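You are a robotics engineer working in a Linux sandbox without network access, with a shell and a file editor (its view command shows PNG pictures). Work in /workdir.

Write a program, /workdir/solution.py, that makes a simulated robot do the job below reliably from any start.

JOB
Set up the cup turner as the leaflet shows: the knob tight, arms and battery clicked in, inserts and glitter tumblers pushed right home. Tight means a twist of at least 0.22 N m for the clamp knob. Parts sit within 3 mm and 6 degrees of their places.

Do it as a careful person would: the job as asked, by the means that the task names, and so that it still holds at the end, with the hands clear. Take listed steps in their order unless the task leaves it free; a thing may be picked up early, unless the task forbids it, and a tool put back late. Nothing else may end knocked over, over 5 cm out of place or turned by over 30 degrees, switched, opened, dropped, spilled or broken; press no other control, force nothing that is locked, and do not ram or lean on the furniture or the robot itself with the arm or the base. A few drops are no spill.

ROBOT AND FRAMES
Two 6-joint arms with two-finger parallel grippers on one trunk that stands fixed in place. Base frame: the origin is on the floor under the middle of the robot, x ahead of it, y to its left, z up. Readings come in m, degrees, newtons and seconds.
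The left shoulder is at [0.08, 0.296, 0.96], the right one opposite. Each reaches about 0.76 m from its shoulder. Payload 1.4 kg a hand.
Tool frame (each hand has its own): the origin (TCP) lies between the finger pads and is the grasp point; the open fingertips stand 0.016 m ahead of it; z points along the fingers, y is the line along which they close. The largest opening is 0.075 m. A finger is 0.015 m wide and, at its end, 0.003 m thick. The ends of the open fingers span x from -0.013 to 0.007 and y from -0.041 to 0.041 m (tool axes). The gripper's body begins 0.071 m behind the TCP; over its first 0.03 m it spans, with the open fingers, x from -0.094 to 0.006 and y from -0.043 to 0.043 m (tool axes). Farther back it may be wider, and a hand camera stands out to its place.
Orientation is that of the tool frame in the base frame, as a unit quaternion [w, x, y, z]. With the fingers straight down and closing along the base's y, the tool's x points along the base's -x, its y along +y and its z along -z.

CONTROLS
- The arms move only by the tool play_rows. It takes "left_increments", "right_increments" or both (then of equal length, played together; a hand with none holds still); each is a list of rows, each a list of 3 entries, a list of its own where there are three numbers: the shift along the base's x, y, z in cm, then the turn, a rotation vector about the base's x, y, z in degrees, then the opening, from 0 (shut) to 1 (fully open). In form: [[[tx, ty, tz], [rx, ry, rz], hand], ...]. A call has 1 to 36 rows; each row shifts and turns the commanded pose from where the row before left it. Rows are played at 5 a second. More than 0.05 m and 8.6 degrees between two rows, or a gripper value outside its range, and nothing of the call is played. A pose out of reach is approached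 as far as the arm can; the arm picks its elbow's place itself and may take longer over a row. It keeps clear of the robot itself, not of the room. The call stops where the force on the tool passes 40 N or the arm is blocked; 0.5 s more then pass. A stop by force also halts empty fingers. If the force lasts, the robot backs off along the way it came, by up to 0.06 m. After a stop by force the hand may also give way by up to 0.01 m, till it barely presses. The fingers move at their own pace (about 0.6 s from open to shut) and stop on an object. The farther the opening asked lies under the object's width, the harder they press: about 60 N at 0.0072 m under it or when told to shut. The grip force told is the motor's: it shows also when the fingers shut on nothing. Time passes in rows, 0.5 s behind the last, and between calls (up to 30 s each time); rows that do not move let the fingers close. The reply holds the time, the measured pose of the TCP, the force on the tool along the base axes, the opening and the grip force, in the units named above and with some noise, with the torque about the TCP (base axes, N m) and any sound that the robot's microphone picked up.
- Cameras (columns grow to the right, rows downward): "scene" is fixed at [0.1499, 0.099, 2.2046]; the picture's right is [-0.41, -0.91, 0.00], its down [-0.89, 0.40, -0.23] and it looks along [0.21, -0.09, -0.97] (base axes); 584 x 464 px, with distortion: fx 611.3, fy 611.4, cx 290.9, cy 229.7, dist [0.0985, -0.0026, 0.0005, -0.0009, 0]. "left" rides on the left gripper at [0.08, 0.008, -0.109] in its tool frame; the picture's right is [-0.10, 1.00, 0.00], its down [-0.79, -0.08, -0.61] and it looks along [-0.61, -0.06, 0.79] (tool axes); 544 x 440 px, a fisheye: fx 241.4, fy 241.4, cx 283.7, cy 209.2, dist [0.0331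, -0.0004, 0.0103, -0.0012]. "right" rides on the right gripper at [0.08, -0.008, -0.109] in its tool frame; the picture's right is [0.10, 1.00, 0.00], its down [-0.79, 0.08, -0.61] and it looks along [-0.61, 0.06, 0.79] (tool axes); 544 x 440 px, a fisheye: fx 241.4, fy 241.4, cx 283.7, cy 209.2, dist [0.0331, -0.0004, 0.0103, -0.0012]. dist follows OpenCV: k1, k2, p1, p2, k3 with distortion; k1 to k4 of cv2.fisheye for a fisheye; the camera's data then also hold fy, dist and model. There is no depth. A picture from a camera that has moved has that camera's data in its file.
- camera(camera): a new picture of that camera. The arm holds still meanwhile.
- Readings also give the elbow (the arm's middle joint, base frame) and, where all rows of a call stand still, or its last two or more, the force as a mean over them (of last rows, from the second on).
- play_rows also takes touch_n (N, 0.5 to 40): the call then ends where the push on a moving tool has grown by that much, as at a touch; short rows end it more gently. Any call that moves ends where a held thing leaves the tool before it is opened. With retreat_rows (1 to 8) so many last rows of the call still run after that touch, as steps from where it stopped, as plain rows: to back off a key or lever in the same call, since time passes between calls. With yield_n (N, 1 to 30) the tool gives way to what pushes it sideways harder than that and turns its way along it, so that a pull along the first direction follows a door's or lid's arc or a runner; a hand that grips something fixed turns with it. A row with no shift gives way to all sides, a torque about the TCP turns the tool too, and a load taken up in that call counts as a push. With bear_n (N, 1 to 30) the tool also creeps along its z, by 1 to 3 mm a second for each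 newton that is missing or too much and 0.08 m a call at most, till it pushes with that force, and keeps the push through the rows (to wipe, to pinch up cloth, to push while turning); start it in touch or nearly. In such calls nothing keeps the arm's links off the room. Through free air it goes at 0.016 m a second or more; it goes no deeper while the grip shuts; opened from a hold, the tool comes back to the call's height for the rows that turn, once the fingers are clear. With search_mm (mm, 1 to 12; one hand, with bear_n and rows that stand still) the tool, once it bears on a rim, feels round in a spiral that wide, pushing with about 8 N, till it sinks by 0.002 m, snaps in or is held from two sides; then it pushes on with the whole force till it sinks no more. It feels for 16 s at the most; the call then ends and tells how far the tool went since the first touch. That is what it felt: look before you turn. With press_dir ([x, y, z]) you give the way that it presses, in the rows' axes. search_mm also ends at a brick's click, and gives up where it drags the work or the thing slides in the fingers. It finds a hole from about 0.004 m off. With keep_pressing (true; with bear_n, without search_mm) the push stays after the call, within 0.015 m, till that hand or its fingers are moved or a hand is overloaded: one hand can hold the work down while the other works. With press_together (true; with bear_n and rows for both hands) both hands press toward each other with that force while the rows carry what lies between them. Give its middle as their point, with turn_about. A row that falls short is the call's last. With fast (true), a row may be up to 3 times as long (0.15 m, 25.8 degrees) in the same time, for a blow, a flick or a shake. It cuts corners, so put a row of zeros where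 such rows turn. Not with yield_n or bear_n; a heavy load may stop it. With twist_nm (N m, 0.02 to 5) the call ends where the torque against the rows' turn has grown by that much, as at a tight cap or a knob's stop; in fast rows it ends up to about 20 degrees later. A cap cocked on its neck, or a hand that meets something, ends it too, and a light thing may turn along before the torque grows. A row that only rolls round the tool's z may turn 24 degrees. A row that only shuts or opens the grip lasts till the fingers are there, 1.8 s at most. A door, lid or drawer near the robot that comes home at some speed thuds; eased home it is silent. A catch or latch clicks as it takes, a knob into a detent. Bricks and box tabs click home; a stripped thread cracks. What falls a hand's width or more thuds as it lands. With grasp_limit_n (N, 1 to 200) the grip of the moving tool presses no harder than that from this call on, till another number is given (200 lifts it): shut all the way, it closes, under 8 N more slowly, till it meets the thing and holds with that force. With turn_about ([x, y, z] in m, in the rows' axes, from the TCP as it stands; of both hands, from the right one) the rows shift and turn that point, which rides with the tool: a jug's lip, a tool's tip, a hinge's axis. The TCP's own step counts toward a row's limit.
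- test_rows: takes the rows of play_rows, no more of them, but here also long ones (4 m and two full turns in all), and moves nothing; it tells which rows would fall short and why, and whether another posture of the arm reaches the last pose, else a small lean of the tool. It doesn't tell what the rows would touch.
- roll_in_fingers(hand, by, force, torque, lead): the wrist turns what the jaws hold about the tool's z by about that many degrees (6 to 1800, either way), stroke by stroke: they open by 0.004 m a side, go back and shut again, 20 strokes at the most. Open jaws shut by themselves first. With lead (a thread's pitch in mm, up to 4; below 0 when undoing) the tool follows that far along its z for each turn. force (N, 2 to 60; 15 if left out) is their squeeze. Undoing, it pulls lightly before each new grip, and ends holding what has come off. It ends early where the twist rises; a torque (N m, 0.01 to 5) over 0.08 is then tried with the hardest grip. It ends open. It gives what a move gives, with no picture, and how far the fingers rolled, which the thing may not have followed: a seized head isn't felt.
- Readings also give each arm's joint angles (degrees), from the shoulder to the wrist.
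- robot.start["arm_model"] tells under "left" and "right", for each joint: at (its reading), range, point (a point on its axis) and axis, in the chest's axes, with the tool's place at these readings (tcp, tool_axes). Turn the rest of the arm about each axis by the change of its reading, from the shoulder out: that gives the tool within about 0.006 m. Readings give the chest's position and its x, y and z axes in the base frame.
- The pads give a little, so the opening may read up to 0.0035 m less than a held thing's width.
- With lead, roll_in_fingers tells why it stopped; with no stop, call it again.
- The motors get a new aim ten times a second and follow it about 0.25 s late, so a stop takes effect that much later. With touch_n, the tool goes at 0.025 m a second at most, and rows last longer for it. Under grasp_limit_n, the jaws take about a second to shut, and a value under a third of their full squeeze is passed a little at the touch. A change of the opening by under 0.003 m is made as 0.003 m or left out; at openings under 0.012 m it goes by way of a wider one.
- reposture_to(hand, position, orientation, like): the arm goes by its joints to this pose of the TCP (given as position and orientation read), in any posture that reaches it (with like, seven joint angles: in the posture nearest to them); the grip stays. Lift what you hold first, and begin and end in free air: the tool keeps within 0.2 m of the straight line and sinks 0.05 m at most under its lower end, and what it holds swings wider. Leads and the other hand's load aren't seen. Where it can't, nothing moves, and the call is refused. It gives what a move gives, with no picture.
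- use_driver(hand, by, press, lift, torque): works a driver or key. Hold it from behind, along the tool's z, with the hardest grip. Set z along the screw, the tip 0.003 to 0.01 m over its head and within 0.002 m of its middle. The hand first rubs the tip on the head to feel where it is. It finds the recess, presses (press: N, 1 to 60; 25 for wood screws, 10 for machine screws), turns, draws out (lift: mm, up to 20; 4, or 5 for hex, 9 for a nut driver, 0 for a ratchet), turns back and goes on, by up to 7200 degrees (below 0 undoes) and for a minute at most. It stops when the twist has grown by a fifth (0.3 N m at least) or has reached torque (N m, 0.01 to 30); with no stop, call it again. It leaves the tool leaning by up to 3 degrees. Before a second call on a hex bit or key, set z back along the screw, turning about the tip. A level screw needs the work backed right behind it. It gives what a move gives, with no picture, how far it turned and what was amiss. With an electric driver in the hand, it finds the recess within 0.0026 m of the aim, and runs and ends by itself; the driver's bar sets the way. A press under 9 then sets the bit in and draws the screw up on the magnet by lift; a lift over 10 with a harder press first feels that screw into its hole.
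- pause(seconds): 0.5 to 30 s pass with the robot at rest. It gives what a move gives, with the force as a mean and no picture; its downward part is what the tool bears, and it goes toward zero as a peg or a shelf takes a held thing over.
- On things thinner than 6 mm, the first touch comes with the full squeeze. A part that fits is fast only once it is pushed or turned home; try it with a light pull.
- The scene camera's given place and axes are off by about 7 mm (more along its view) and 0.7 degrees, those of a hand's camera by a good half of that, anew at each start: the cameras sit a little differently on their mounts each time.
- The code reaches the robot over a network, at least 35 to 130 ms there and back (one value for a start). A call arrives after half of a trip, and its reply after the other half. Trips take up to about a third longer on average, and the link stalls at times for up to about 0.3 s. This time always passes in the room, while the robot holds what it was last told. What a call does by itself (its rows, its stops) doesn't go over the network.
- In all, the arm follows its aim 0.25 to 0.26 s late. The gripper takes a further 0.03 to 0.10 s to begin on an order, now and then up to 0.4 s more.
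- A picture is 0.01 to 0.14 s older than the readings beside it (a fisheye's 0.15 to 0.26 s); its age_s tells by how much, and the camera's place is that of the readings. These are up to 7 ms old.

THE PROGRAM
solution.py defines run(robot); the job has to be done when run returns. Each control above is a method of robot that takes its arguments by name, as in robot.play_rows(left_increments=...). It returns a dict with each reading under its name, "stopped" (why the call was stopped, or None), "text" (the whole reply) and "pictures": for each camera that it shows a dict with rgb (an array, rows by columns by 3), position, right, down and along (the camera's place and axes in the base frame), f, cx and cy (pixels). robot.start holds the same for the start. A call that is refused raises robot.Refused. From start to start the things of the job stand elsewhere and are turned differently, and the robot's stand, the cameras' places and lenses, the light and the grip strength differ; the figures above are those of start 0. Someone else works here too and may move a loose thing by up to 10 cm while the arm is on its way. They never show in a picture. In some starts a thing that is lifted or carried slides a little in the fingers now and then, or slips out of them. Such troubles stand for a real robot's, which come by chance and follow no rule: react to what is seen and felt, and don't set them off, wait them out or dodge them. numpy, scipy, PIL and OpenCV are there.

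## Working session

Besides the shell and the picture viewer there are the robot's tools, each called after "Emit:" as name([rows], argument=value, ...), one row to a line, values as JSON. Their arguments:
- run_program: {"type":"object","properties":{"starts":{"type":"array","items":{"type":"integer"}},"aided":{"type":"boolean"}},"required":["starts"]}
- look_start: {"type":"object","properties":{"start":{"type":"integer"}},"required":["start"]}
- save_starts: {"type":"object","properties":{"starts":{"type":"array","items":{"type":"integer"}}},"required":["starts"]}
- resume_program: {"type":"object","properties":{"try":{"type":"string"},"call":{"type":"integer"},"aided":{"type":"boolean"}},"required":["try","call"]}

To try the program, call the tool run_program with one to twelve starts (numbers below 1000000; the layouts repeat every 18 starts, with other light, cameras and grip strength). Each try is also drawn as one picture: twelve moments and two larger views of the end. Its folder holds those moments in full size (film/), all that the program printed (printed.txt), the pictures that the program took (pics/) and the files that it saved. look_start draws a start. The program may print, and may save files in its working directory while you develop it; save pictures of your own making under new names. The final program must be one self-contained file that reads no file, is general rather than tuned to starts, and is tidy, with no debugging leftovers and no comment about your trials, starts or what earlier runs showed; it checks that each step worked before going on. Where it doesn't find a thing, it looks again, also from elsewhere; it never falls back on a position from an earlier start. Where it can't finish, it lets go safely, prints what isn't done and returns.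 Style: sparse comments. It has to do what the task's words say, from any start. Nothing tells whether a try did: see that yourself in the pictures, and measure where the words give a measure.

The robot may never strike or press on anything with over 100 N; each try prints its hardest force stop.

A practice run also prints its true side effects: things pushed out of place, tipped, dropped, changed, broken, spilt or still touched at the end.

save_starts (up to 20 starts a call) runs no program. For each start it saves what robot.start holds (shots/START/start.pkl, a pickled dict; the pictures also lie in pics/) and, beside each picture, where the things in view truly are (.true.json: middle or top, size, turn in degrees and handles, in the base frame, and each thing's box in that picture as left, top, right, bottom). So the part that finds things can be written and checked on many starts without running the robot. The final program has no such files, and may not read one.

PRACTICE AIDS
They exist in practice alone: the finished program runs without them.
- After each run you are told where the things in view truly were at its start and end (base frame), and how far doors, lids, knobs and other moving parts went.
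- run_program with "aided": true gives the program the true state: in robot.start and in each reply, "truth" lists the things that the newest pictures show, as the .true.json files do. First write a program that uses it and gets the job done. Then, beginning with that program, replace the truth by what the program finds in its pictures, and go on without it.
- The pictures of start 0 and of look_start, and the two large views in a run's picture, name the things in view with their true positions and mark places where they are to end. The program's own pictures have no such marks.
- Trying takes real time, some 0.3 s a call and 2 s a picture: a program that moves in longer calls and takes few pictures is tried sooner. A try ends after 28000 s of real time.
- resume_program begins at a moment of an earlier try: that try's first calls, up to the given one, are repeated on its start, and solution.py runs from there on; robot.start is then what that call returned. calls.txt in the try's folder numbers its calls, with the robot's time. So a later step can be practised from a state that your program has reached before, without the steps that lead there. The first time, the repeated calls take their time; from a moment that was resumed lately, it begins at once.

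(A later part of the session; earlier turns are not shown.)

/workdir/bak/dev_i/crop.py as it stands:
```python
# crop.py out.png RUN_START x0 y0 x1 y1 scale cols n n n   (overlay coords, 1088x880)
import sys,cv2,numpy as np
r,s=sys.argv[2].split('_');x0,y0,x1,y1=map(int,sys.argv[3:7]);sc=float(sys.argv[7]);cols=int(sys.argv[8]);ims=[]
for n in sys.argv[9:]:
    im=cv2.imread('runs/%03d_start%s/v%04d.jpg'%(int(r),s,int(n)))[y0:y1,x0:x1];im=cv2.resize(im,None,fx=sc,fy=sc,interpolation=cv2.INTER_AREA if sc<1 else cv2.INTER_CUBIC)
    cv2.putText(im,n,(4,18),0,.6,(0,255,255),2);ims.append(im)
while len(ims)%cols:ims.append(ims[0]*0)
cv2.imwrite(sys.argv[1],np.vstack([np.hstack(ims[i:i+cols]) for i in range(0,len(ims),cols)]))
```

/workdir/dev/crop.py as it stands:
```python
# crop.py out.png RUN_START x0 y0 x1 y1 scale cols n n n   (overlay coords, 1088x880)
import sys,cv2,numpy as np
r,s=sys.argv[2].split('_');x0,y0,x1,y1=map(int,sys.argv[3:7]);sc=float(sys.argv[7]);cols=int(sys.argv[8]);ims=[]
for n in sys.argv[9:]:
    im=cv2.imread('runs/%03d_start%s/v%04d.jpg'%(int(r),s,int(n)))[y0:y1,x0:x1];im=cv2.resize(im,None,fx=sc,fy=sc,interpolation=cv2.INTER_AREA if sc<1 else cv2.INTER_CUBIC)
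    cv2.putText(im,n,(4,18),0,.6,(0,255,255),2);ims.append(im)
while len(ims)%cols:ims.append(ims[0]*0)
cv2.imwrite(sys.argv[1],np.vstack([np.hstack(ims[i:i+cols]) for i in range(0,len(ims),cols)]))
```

```bash
cd /workdir && cat dev/p4c_find.py; cat tmp/rp.py; python3 dev/crop.py tmp/a.png 33_234 150 100 950 860 0.75 2 881 876
```

```text
# ---------------------------------------------------------------- finding parts

SIDES = [np.eye(4), turn(EX, 90), turn(EX, -90), turn(EY, 90), turn(EY, -90), turn(EX, 180)]
ALIKE = {"bar": [A @ B for A in turns(EZ, 180) for B in turns(EY, 180)], "knob": turns(EZ, 60), "pan": turns(EZ, 180),
         "arm": turns(EX, 90), "insert": [A @ B for A in turns(EZ, 180) for B in turns(EX, 5)],
         "red": turns(EX, 5), "blue": turns(EX, 5), "rest": turns(EZ, 180)}
FLAT = ("base", "turner", "rest")
FOOTING = {kind: np.vstack([SHAPES[kind].corners, PATCHES[kind][0][::3]]) for kind in SKINS}
FOOTING["knob"] = np.vstack([SHAPES["knob"].solids[0].corners]
                            + [apply(T, np.array([(0, 17, -0.5), (0, 17, 10.2)]) * MM) for T in turns(EZ, 60)])


def kind_of(group):
    """The kind of one part, or that of the base with all that is mounted on it."""
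    if len(group) == 1:
        return group[0].kind
    shape = Shape([solid.placed(inv(group[0].T) @ part.T) for part in group for solid in part.shape.solids])
    SHAPES["turner"], PATCHES["turner"], FOOTING["turner"] = shape, patches(shape, 1200), FOOTING["base"]
    return "turner"


def twins(kind, T):
    return T @ np.array(ALIKE.get(kind, [np.eye(4)]))


def likest(kind, T, other):
    """Of the poses that look the same as T, the one turned most like the other."""
    same = twins(kind, T)
    return same[(same[:, :3, :3] * other[:3, :3]).sum((1, 2)).argmax()]


def stands_like(kind, T, other):
    return (twins(kind, T)[:, 2, :3] @ other[2, :3]).max() > 0.9


def distinct(kind, poses, degrees):
    kept = []
    for T in poses:
        if not kept or np.einsum("aij,bij->ab", twins(kind, T)[:, :3, :3], np.array(kept)[:, :3, :3]).max() < 1 + 2 * np.cos(degrees * DEG):
            kept.append(T)
    return np.array(kept)


def misfit(tint, material, up):
    mean, sigma = tint_of(material, up)
    off = (tint - mean) / sigma
    off[..., 0] *= np.where(off[..., 0] < 0, 0.5, 1)  # it may lie in a shadow
    return 0.5 * (off ** 2).sum(-1)


class Evidence:
    """What a picture shows that the known things don't explain."""

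    def __init__(self, view, scene):
        self.view, self.eye = view, view.T[:3, 3]
        h, w = view.smooth.shape[:2]
        uv = np.stack(np.meshgrid(np.arange(0.5, w, 2), np.arange(0.5, h, 2)), -1)
        self.rays, self.size = view.rays(uv).reshape(-1, 3), uv.shape[:2]
        self.depth, _, self.material, self.normal = cast(scene + view.own, self.eye, self.rays)
        self.depth[~view.inside(uv).ravel()] = 0
        self.tint = np.log((view.smooth + FLARE) / (BOARD_COLOUR + FLARE)) @ TO_TINT
        board = self.tint[::2, ::2].reshape(-1, 3)[(self.material == MATERIAL["board"]) & (self.depth > 0)]
        if len(board) > 100:
            blue = board[:, 2] - board[:, 1]
            white = np.median(board[(blue >= np.percentile(blue, 70)) & (blue <= np.percentile(blue, 90))], 0)
            off = misfit(board - white, MATERIAL["board"], np.ones(1))
            self.tint -= np.median(board[off <= max(off.min(), 4)], 0)
        self.explain()

    def explain(self):
        material, up = (a.reshape(self.size) for a in (self.material, self.normal[:, 2]))
        fits = [misfit(self.tint[::2, ::2], np.roll(material, d, axis), np.roll(up, d, axis)) for d in (-1, 1) for axis in (0, 1)]
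        self.explained = np.where(material == MATERIAL["none"], 1.0, np.minimum(np.min(fits, 0), 6))

    def add(self, part):
        depth, _, material, normal = cast([part], self.eye, self.rays)
        nearer = depth < self.depth
        self.depth[nearer], self.material[nearer], self.normal[nearer] = depth[nearer], material[nearer], normal[nearer]
        self.explain()

    def gain(self, points, materials, up):
        """How much better (-1 to 1) the picture is explained with such faces there, and where that is seen."""
        uv = np.rint(self.view.project(points) / 2).astype(int)
        u, v = (np.clip(uv[..., k], 0, self.size[1 - k] - 1) for k in (0, 1))
        seen = norm(points - self.eye, axis=-1) < self.depth.reshape(self.size)[v, u] + 4 * MM
        return np.clip((self.explained[v, u] - misfit(self.tint[2 * v, 2 * u], materials, up)) / 3, -1, 1) * seen, seen

    def weigh(self, kind, poses):
        """For a part at each pose: the gain summed over its outline, and the size of that outline."""
        points, normals, materials = PATCHES[kind]
        points, normals = swept(poses, points), normals @ np.swapaxes(poses[:, :3, :3], 1, 2)
        pick = np.nonzero(np.einsum("ijk,ijk->ij", normals, self.eye - points) > 0)
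        points, normals = points[pick], normals[pick]
        size = (normals * (self.eye - points)).sum(1) / norm(self.eye - points, axis=1) ** 3
        gain, seen = self.gain(points, materials[pick[1]], unit(normals)[:, 2])
        return [np.bincount(pick[0], size * g, len(poses)) for g in (gain, seen)]


class Relief:
    """The height of what lies on the table."""

    STEP, CORNER, SIZE = 0.003, np.array([0.05, -0.75]), (270, 500)

    def __init__(self, parts):
        self.grid = np.stack(np.meshgrid(*map(np.arange, self.SIZE), indexing="ij"), -1) * self.STEP + self.CORNER
        self.height = np.full(self.SIZE, TABLE_LEVEL - 0.1)
        for part in parts:
            self.add(part)

    def add(self, part):
        eye = np.r_[part.T[:2, 3], 300.0]
        rays = unit(np.c_[self.grid.reshape(-1, 2), np.full(np.prod(self.SIZE), TABLE_LEVEL)] - eye)
        height = np.maximum(eye[2] + cast([part], eye, rays)[0] * rays[:, 2], 0)
        self.height = np.maximum(self.height, cv2.erode(height.reshape(self.SIZE), np.ones((2, 2))))

    def at(self, points):
        cell = np.clip(((points[..., :2] - self.CORNER) / self.STEP + 1).astype(int), 0, np.array(self.SIZE) - 1)
        return self.height[cell[..., 0], cell[..., 1]]

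    def lowest(self, kind, poses):
        """The height at which a part comes to lie in each of these poses."""
        points = swept(poses, FOOTING[kind])
        return poses[:, 2, 3] + (self.at(points) - points[..., 2]).max(1)

    def settle(self, kind, T):
        """T tipped into the nearest stable pose."""
        for degrees in (4, 4, 4, 3, 2, 2, 1, 1, 0.5, 0.5, 0.25) * (kind not in FLAT) + (0,):
            tips = [np.eye(3)] + [rot(Y[:3, 0] * degrees * DEG) for Y in turn(EZ, heading(T[:3, np.abs(T[2, :3]).argmin()])) @ np.array(turns(EZ, 15))]
            tried = pose(T[:3, 3], np.array(tips) @ T[:3, :3])
            tried[:, 2, 3] = self.lowest(kind, tried)
            T = tried[(tried[:, 2, 3] + 1e-6 * (np.arange(len(tips)) > 0)).argmin()]
        return T


class Finder:
    """Looks for parts in some pictures, by their colours first and then by their edges."""

    def __init__(self, world, views, lost=()):
        self.world, self.lost = world, list(lost)
        self.evidence = [Evidence(view, self.scene(view)) for view in views]
        self.floor = Relief(world.fixtures[:2])
        self.relief = copy.copy(self.floor)
        for part in world.known(self.lost):
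            self.relief.add(part)

    def scene(self, view):
        return [p for p in self.world.scenery(view.hand) + self.world.fixtures[2:3] if p not in self.lost]

    def add(self, part):
        for known in self.evidence + [self.relief]:
            known.add(part)

    def peaks(self, kind, relief, near, count=3):
        points, _, materials = PATCHES[kind]
        material = np.bincount(materials).argmax()
        size = np.sort(np.ptp(points[materials == material], axis=0))
        grid, ground = relief.grid[::2, ::2], relief.height[::2, ::2]
        total = np.zeros_like(ground)
        for share in (0.5, 0.9):
            points = np.dstack([grid, ground + share * size[0]])
            gains, seen = zip(*(e.gain(points, material, np.array([[[0.2]], [[1.0]]])) for e in self.evidence))
            total += np.max(gains, 1).sum(0) / (np.sum(seen, 0) + 1)
        total = cv2.GaussianBlur(total, (0, 0), np.sqrt(size[1] * size[2]) / 5 / (2 * relief.STEP))
        total[(np.abs(apply(inv(self.world.board.T), np.dstack([grid, ground]))) > (0.225, 0.54, 0.1)).any(-1)] = -9
        if near is not None:
            total -= 2 * (norm(grid - near[:2], axis=-1) / 0.2) ** 4
        found = []
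        for _ in range(count):
            k = np.unravel_index(total.argmax(), total.shape)
            if not found or total[k] > max(0.3 * best, 0):
                best = total[k] if not found else best
                found.append(np.r_[grid[k], ground[k]])
            total[norm(grid - grid[k], axis=-1) < 0.5 * size[2] + 0.015] = -9
        return found

    def climb(self, kind, relief, evidence, poses, scales):
        """Nudge each pose into one that explains the pictures better; gives them with their values, best first."""
        size = np.ptp(SHAPES[kind].corners, axis=0)
        rows, dims = np.arange(len(poses)), 3 if kind in FLAT else 6

        def nudged(poses, amounts):
            """The poses moved by these amounts: along, across, round, up, and tipped both ways."""
            lying = poses[:, :2, :3] * size
            along = lying[rows, :, norm(lying, axis=1).argmax(1)]
            axes = spin(EZ, np.arctan2(along[:, 1], along[:, 0]))
            reach = np.abs(np.swapaxes(axes, 1, 2) @ poses[:, :3, :3]) @ size
            by = np.zeros(amounts.shape[:2] + (6,))
            by[..., [0, 1, 5, 2, 3, 4][:dims]] = amounts
            shifts = by[..., :3] * (reach * (0.2, 0.2, 0) + 0.004)[:, None] @ np.swapaxes(axes, 1, 2)
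            turned = Rotation.from_rotvec((by[..., 3:] * 0.22 @ np.swapaxes(axes, 1, 2)).reshape(-1, 3)).as_matrix()
            tried = pose((poses[:, None, :3, 3] + shifts).reshape(-1, 3), turned @ poses[:, :3, :3].repeat(by.shape[1], 0))
            floor = relief.lowest(kind, tried)
            above = np.maximum(poses[:, 2, 3] - relief.lowest(kind, poses), 0)[:, None] + shifts[..., 2]
            tried[:, 2, 3] = floor + np.clip(above.ravel(), 0, 0.008)
            gain, outline = np.sum([e.weigh(kind, tried) for e in evidence], 0)
            lifted = tried[:, 2, 3] - floor + 0.7 * (tried[:, 2, 3] - TABLE_LEVEL)
            return tried.reshape(len(poses), -1, 4, 4), gain.reshape(len(poses), -1), outline.mean(), lifted.reshape(len(poses), -1)

        for scale in scales:
            steps = np.r_[np.zeros((1, dims)), np.eye(dims), -np.eye(dims)] * scale
            tried, gain, outline, lifted = nudged(poses, np.tile(steps, (len(poses), 1, 1)))
            values = gain / (outline + 1e-6) - 4 * lifted
            ahead, back = np.maximum(values[:, 1:] - values[:, :1], 0).reshape(-1, 2, dims).swapaxes(0, 1)
            joint, gain, _, lifted = nudged(poses, np.sign(ahead - back)[:, None] * scale)
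            tried, values = np.hstack([tried, joint]), np.hstack([values, gain / (outline + 1e-6) - 4 * lifted])
            poses, value = tried[rows, values.argmax(1)], values.max(1)
        return poses[np.argsort(-value)], np.sort(value)[::-1]

    def judge(self, kind, T, evidence, tilt):
        """Fit the edges of a part at about T; gives the pose, what its edges and colours earn, and out of how much."""
        part, sigma = new_part(kind, T), spread((4, 4, 0.5 * tilt), (tilt, tilt, 5), level(T))
        scenes = [self.scene(e.view) + [part] for e in evidence]
        locate(evidence[0].view, part, [part], scenes[0], sigma, 1)
        for reach, widths in ((5, (3, 2)), (4, (1.6, 1.2, 1))):
            edge_sets = [Edges(e.view, [part], scene, reach) for e, scene in zip(evidence, scenes)]
            adjust(edge_sets, {part: (T, sigma)}, widths)
        gain, outline = np.sum([e.weigh(kind, part.T[None]) for e in evidence], 0)[:, 0]
        counts = [edges.weight.sum() if edges.count else 0 for edges in edge_sets]
        return part.T, (np.dot([edges.quality() - 0.35 for edges in edge_sets], counts), gain), (sum(counts) + 10, outline + 1e-3)

    def clearest(self, kind, T):
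        outlines = [e.weigh(kind, T[None])[1][0] for e in self.evidence]
        return [self.evidence[k] for k in np.argsort(outlines)[::-1][:4]]

    def confirm(self, kind, T):
        T, earned, out_of = self.judge(kind, T, self.clearest(kind, T), 0.1 if kind in FLAT else 1.5)
        return 0.35 + np.divide(earned, out_of).sum(), T

    def find(self, kind, near, before):
        """The merit (about 1 if sure) and pose of the likeliest such part; before is how it stood when last seen."""
        relief = self.floor if kind in FLAT else self.relief
        turned = distinct(kind, [Y @ S for S in SIDES[:1 if kind in FLAT else 6] for Y in turns(EZ, 20)], 15)
        spots, found = [], [(0.0, before)]
        for peak in self.peaks(kind, relief, near):
            evidence = self.clearest(kind, pose(peak + 0.02 * EZ))
            poses, values = self.climb(kind, relief, evidence[:3], pose(peak - EZ, turned[:, :3, :3]), (1, 0.8))
            spots.append((values[0], evidence, poses))
        spots.sort(key=lambda spot: -spot[0])
        for value, evidence, poses in spots:
            if value > 0 and (value > spots[0][0] - 0.25 or max(merit for merit, _ in found) < 1.2):
                poses = self.climb(kind, relief, evidence, distinct(kind, poses, 30)[:12], (0.8, 0.6, 0.4, 0.25))[0]
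                turned_over = [poses[0] @ S @ Y for S in SIDES[:1 if kind in FLAT else 6] for Y in turns(EZ, 90)]
                turned_over = pose(poses[0, :3, 3] - EZ, np.array(turned_over)[:, :3, :3])
                poses = distinct(kind, np.r_[poses[:1], turned_over, poses[1:4]], 25)
                poses = self.climb(kind, relief, evidence, poses, (0.6, 0.4, 0.25, 0.15))[0]
                usual = np.array([stands_like(kind, T, before) for T in poses])
                poses = poses[(np.cumsum(usual) <= 5) & usual | (np.arange(len(poses)) < 5)]
                if kind == "rest":
                    poses = [poses[0] @ shift(x=x) for x in range(-60, 61, 12)]
                judged = [self.judge(kind, relief.settle(kind, T), evidence, 0.5) for T in poses]
                if kind not in FLAT and np.ptp(relief.at(apply(poses[0], 1.1 * SKINS[kind]))) > 2 * MM:
                    judged += [self.judge(kind, T, evidence, 4) for T in poses[:2]]
                fitted, earned, out_of = map(np.array, zip(*judged))
                merits = 0.35 + (earned / np.maximum(np.median(out_of, 0), 0.8 * out_of)).sum(1) - 0.15 * (np.arange(len(judged)) >= len(poses))
                found += zip(merits, fitted)
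        merit, T = max(found, key=lambda f: f[0] + 0.08 * stands_like(kind, f[1], before))
        return merit, likest(kind, T, before)
exec(open('/workdir/dev/load.py').read())
from PIL import Image
np.set_printoptions(precision=2,suppress=True,linewidth=200)
def LOG(*a):print(*a)
def P6(T): return '[%s|%s]'%(' '.join('%.1f'%v for v in T[:3,3]*1e3),' '.join('%.1f'%v for v in rotvec(T)/DEG))
class Old:
    def __init__(s,run,k):
        s.d=f'/workdir/runs/{run:03d}_start{k}';s.k=k;s.w=World(FakeRobot(k));s.widths=[]
        for l in open(s.d+'/log.txt'):
            m=re.match(r'  #(\d+) t\d+ play (\w).* w([\d.]+) g',l)
            if m:s.widths.append((int(m[1]),m[2],float(m[3])*MM))
        fs=sorted([(int(os.path.basename(f).split('_')[0]),f) for f in glob.glob(s.d+'/pics/*.png')])[3:]
        calls=[int(l.split()[0]) for l in open(s.d+'/calls.txt') if 'camera' in l];assert len(calls)==len(fs),(len(calls),len(fs))
        s.pics={n:f for n,(_,f) in zip(calls,fs) if 'scene' not in f}
        for h in s.w.hands:h.update=lambda:None;h.T=pose((0.2,h.sign*0.5,1.1))@DOWN
    def view(s,n):
        f=s.pics[n];p=json.load(open(f[:-3]+'json'));p['rgb']=np.array(Image.open(f).convert('RGB'));side='left' if 'left' in f else 'right'
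        h=s.w.hands[side=='right'];v=View(p,camera_pose(p));h.width=([0.075]+[w for m,c,w in s.widths if m<n and c==side[0]])[-1]
        v.hand,v.read,v.width=h,v.T@inv(h.told_mount),h.width;h.place(v);return v
    def surveyed(s):
        w=s.w;f=f'/workdir/tmp/old{s.k}.pkl';views=[s.view(n) for n in sorted(s.pics)[:10]]
        if not os.path.exists(f):
            g=globals();lr,sk=g['look_round'],g['seek'];g['look_round']=lambda w:views;g['seek']=lambda *a:None
            survey(w);g['look_round'],g['seek']=lr,sk
            pickle.dump((w.board.T,[(h.mount,{a:b for a,b in h.calibration.__dict__.items() if a!='linkage'}) for h in w.hands],[(p.kind,p.T,p.slack,p.lost) for p in w.parts]),open(f,'wb'))
        B,hs,ps=pickle.load(open(f,'rb'));w.set_board(B);w.parts=[]
        for h,(m,c) in zip(w.hands,hs):h.mount=m;h.calibration.__dict__.update(c)
        for kind,T,sl,lost in ps:p=new_part(kind,T);p.slack,p.lost=sl,lost;w.parts.append(p)
        w.base=w.parts[0]
        for v in views:v.hand.place(v)
        return views
    def mount(s,count):
        s.S=seats(s.w.base)
        for seat in s.S[:count]:
            p=max([p for p in s.w.parts if p.kind==seat.kind and p.parent is None],key=lambda p:p.T[1,3]);p.parent=s.w.base;p.local=seat.local;seat.part=p;p.slack=spread(1,1 if p.kind!='knob' else (1,1,15))
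if __name__=='__main__':
    for k in sys.argv[1:]:Old(29,int(k)).surveyed()
```

View /workdir/tmp/a.png

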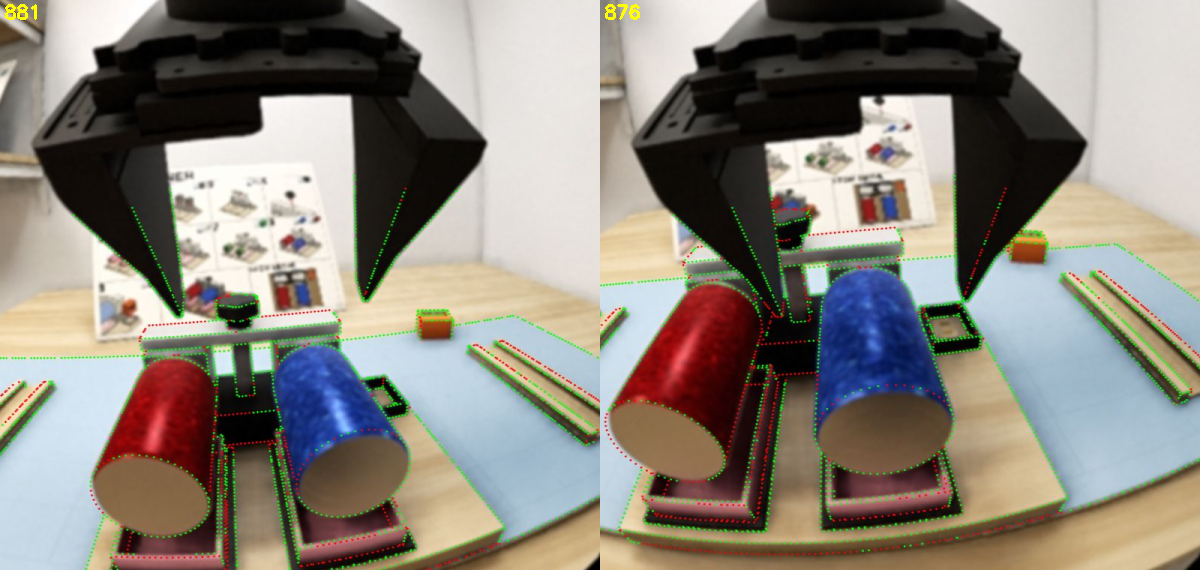

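```bash
cd /workdir && for f in runs/033_*/log.txt; do grep "^TRUTH end" $f | grep -o -E "(tumbler|arm|pack|knob|bar|insert) \[[^]]*\] y-?[0-9]+ t[0-9]+" | tr -s ' ' | awk -v n=${f:14:3} 'BEGIN{printf n" "}{printf "%s; ",$0}END{print ""}' | sed 's/\. /,/g;s/\.\]/]/g;s/tumbler/tu/g' | cut -c1-250; done | grep -v -E "^(239|247|250)"; grep -h -A1 -E "held q" runs/033_start244/log.txt | grep held | sed -n '/ 7[0-9]\. \]/p' | tail -8 | cut -c1-130; grep -h -E "^(SLID|SITS).*(tumbler|insert)" runs/033_start24[0-5]/log.txt | awk '{printf "%s %s %s|", $1,$3,($1=="SLID"?$7:$6)}'; echo; grep -c "^PRESS" runs/033_*/log.txt | tr '\n' ' ' | sed 's/runs.033_start//g;s/.log.txt//g'; grep -n "def tint_of" -B32 -A8 dev/p*.py | cut -d- -f3- | cut -c1-170
```

```text
234 tu [-25,67,70] y0 t90; tu [-24,-28,70] y0 t90; bar [62,20,99] y0 t0; arm [-15,68,72] y0 t90; arm [-15,-28,72] y0 t90; knob [ 62,20,114] y-60 t0; pack [ 221,-241,15] y63 t90; 
237 tu [-24,68,70] y0 t90; tu [-25,-28,70] y0 t90; bar [62,20,99] y0 t0; arm [-16,67,72] y0 t90; arm [-16,-28,72] y0 t90; knob [ 61,20,114] y-31 t0; pack [ 61,-92,38] y0 t0; 
240 tu [-25,68,70] y0 t90; tu [-25,-27,70] y0 t90; bar [62,21,99] y0 t0; arm [-16,-27,72] y0 t90; arm [-16,68,72] y0 t90; knob [ 61,20,114] y119 t0; pack [ 62,-92,38] y0 t0; 
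242 tu [-25,68,70] y0 t90; tu [-25,-28,70] y0 t90; bar [63,20,99] y-180 t0; arm [-16,68,72] y0 t90; knob [ 62,20,114] y52 t0; pack [ 63,-92,38] y0 t0; 
243 tu [-23,69,70] y0 t90; tu [-24,-28,70] y0 t90; bar [63,19,99] y-180 t0; knob [ 63,19,114] y-37 t0; pack [ 62,-92,39] y0 t4; 
244 tu [-24,68,70] y0 t90; tu [-24,-27,70] y0 t90; bar [63,20,99] y0 t0; arm [-16,68,72] y0 t90; arm [-16,-28,72] y0 t90; knob [ 62,20,114] y179 t0; pack [ 63,-92,38] y0 t0; 
245 tu [-24,67,70] y0 t90; tu [-25,-29,70] y0 t90; bar [63,19,99] y-180 t0; arm [-15,68,72] y0 t90; arm [-16,-29,72] y0 t90; knob [ 62,20,114] y-165 t0; pack [ 62,-92,39] y0 t4; 
248 tu [-24,67,70] y0 t90; tu [-25,-28,70] y0 t90; bar [62,20,99] y0 t0; arm [-16,67,72] y0 t90; arm [-16,-29,72] y0 t90; knob [ 61,19,114] y-106 t0; pack [ 61,-93,38] y0 t0; 
251 tu [-25,67,70] y0 t90; tu [-24,-28,70] y1 t90; bar [62,20,99] y-180 t0; arm [-17,68,72] y0 t90; arm [-15,-28,72] y0 t90; knob [ 61,20,114] y130 t0; pack [ 62,-92,38] y0 t0; 
   held q0.27 moved [0.0 -0.0 0.1|-0.0 0.0 -0.1] true(base) [-46.6 -28.5  72. ] err [ 2.   0.5 -0.3] t91
   held q0.42 moved [-0.2 -0.0 -0.0|-0.0 -0.1 0.0] true(base) [-140.7   66.7   71. ] err [-2.3  0.6  2.6] t91
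   held q0.37 moved [-0.0 -0.0 0.0|-0.0 0.0 -0.0] true(base) [-129.8   68.3   71. ] err [-1.6  0.1  1.5] t91
   held q0.38 moved [0.0 0.0 -0.0|0.0 -0.2 -0.0] true(base) [-24.6  68.8  71. ] err [-0.1 -0.   1.4] t90
   held q0.45 moved [-0.2 0.0 -0.1|-0.0 0.0 0.1] true(base) [-23.6 -28.3  70. ] err [-6.9  0.8  3.1] t90
   held q0.41 moved [0.1 0.3 0.2|0.3 -0.2 -0.1] true(base) [ 62.  -93.9  74. ] err [0.8 0.1 1.9] t16
   held q0.47 moved [0.0 -0.0 -0.0|0.0 -0.0 0.0] true(base) [ 62.  -93.9  74. ] err [0.8 0.2 1.9] t16
   held q0.46 moved [0.2 0.4 0.2|0.3 -0.3 -0.0] true(base) [ 63.  -93.8  74. ] err [0.3 0.6 2.3] t16
SLID insert -0.5|SITS insert -0.1|SLID insert -0.5|SITS insert -0.4|SLID tumbler 5.1|SITS tumbler 1.2|SLID tumbler 5.6|SITS tumbler 2.2|SITS tumbler 0.8|SITS tumbler 1.2|SITS tumbler 0.5|SLID insert 0.4|SITS insert 0.8|SLID insert -0.8|SITS insert 0.0|SLID tumbler 0.9|SITS tumbler 0.6|SLID tumbler 2.5|SITS tumbler 1.3|SITS tumbler 0.4|SITS tumbler 1.0|SLID insert -0.1|SITS insert 0.1|SLID insert -0.8|SITS insert 0.2|SLID tumbler 4.9|SITS tumbler 2.2|SITS tumbler 0.1|SLID tumbler 1.5|SITS tumbler 0.4|SITS tumbler 0.3|SITS tumbler 0.2|SLID insert 0.8|SITS insert 1.5|SLID insert 0.8|SITS insert 1.4|SLID tumbler -0.9|SITS tumbler -0.9|SLID tumbler 5.4|SITS tumbler 0.6|SITS tumbler 0.7|SITS tumbler -0.1|SLID insert 0.6|SITS insert 0.6|SLID insert -0.7|SITS insert -0.3|SLID tumbler 4.7|SITS tumbler 2.0|SITS tumbler -0.7|SLID tumbler 2.6|SITS tumbler 1.2|SITS tumbler 0.3|SITS tumbler 1.0|
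234:2 237:4 239:0 240:4 242:3 243:3 244:3 245:3 247:0 248:4 250:0 251:4     return pose(R=T[:3, :3].T)


# ---------------------------------------------------------------- shapes (given in mm)

# Brightness, redness and blueness of a top face (logarithms, against the board's colour), and how much they vary.
MATERIALS = {
    "none": ((0.0, 0.1, -0.1), (9, 9, 9)),
    "wood": ((-0.05, 0.23, -0.28), (0.15, 0.04, 0.05)),
    "plate": ((0.02, 0.22, -0.26), (0.15, 0.035, 0.05)),
    "board": ((0.0, 0.0, 0.0), (0.16, 0.025, 0.03)),
    "rest": ((-0.55, 0.25, -0.3), (0.3, 0.04, 0.06)),
    "black": ((-1.1, 0.14, -0.08), (0.25, 0.04, 0.05)),
    "label": ((-0.7, 0.25, -0.22), (0.4, 0.12, 0.15)),
    "grey": ((0.02, 0.12, -0.075), (0.13, 0.03, 0.03)),
    "white": ((0.22, 0.145, -0.125), (0.14, 0.03, 0.035)),
    "metal": ((0.15, 0.18, -0.2), (0.25, 0.07, 0.11)),
    "alu": ((0.2, 0.145, -0.11), (0.17, 0.03, 0.035)),
    "pink": ((0.02, 0.43, 0.01), (0.17, 0.08, 0.035)),
    "green": ((-0.35, -0.54, -0.55), (0.16, 0.06, 0.06)),
    "bore": ((-1.1, -0.25, -0.42), (0.25, 0.25, 0.15)),
    "red": ((-1.2, 1.5, -0.04), (0.3, 0.3, 0.06)),
    "blue": ((-0.68, -0.32, 0.66), (0.25, 0.08, 0.13)),
    "orange": ((-0.35, 0.66, -0.68), (0.2, 0.15, 0.18)),
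    "hand": ((-0.9, 0.14, -0.1), (0.4, 0.05, 0.05)),
}
MATERIAL = {name: i for i, name in enumerate(MATERIALS)}
TINT, TINT_SPREAD = np.array(list(MATERIALS.values()), np.float32).transpose(1, 0, 2)
TO_TINT = np.array([(1 / 3, 1, 0), (1 / 3, -1, -1), (1 / 3, 0, 1)], np.float32)
BOARD_COLOUR, FLARE = np.array((0.58, 0.69, 0.79), np.float32), 0.08


dev/p0_geom.py:132:def tint_of(material, up):
    """The tint of a face whose normal points that much upwards, and its spread."""
    dim = (1 - np.clip(up, -0.2, 1))[..., None].astype(np.float32)
    return (TINT[material] - np.minimum(dim, 1) ** 2 * np.float32((0.9, 0.03, -0.03)),
            TINT_SPREAD[material] + dim * np.float32((0.17, 0.025, 0.025)))


class Solid:
    """A convex piece: its planes, points along its edges, and its axis if it is round."""
```

```bash
cd /workdir; ls -la dev; wc -l dev/*.py; cat dev/build.sh; cat tmp/ed.py
```

```text
total 208
drwxr-xr-x  2 agent agent  4096 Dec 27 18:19 .
drwxr-xr-x 10 agent agent  4096 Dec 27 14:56 ..
-rwxr-xr-x  1 agent agent   219 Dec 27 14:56 build.sh
-rw-r--r--  1 agent agent  2389 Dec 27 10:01 bundle.py
-rw-r--r--  1 agent agent   621 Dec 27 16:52 crop.py
-rw-r--r--  1 agent agent  3003 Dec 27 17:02 dbg.py
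-rw-r--r--  1 agent agent  3744 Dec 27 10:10 dims.py
-rw-r--r--  1 agent agent  1620 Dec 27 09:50 kin.py
-rw-r--r--  1 agent agent  5101 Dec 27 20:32 lab.py
-rw-r--r--  1 agent agent   237 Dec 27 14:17 load.py
-rwxr-xr-x  1 agent agent    44 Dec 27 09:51 mk.sh
-rw-r--r--  1 agent agent   900 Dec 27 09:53 mont.py
-rw-r--r--  1 agent agent 10714 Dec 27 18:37 p0_geom.py
-rw-r--r--  1 agent agent  7671 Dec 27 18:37 p1_models.py
-rw-r--r--  1 agent agent 11244 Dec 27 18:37 p2_view.py
-rw-r--r--  1 agent agent 17738 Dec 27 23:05 p3_hand.py
-rw-r--r--  1 agent agent  9146 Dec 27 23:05 p4a_world.py
-rw-r--r--  1 agent agent 14609 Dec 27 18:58 p4c_find.py
-rw-r--r--  1 agent agent  7659 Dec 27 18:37 p4d_survey.py
-rw-r--r--  1 agent agent 12291 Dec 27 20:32 p5_grasp.py
-rw-r--r--  1 agent agent  3090 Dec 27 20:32 p6a_seats.py
-rw-r--r--  1 agent agent  8021 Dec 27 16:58 p6b_push.py
-rw-r--r--  1 agent agent  3531 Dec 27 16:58 p6c_base.py
-rw-r--r--  1 agent agent 20976 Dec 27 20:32 p7_job.py
-rw-r--r--  1 agent agent  1475 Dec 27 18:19 show.py
-rw-r--r--  1 agent agent  1014 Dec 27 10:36 truth.py
-rw-r--r--  1 agent agent  1995 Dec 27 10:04 xlib.py
    40 dev/bundle.py
     8 dev/crop.py
    56 dev/dbg.py
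    43 dev/dims.py
    36 dev/kin.py
    86 dev/lab.py
     4 dev/load.py
    16 dev/mont.py
   285 dev/p0_geom.py
   138 dev/p1_models.py
   217 dev/p2_view.py
   352 dev/p3_hand.py
   197 dev/p4a_world.py
   258 dev/p4c_find.py
   157 dev/p4d_survey.py
   207 dev/p5_grasp.py
    62 dev/p6a_seats.py
   142 dev/p6b_push.py
    60 dev/p6c_base.py
   451 dev/p7_job.py
    24 dev/show.py
    19 dev/truth.py
    39 dev/xlib.py
  2897 total
#!/bin/bash
# dev build with logging
cd /workdir; cat dev/p[0-7]*.py dev/lab.py "$@" > solution.py; python3 -m pyflakes solution.py 2>/dev/null | grep -v "imported but\|redefinition" ; python3 -m py_compile solution.py
import sys
def sub(f,a,b,n=1):
    f='/workdir/dev/'+f;s=open(f).read();assert s.count(a)>=1,(f,a);assert n==0 or s.count(a)==n,(f,a,s.count(a));open(f,'w').write(s.replace(a,b))
```

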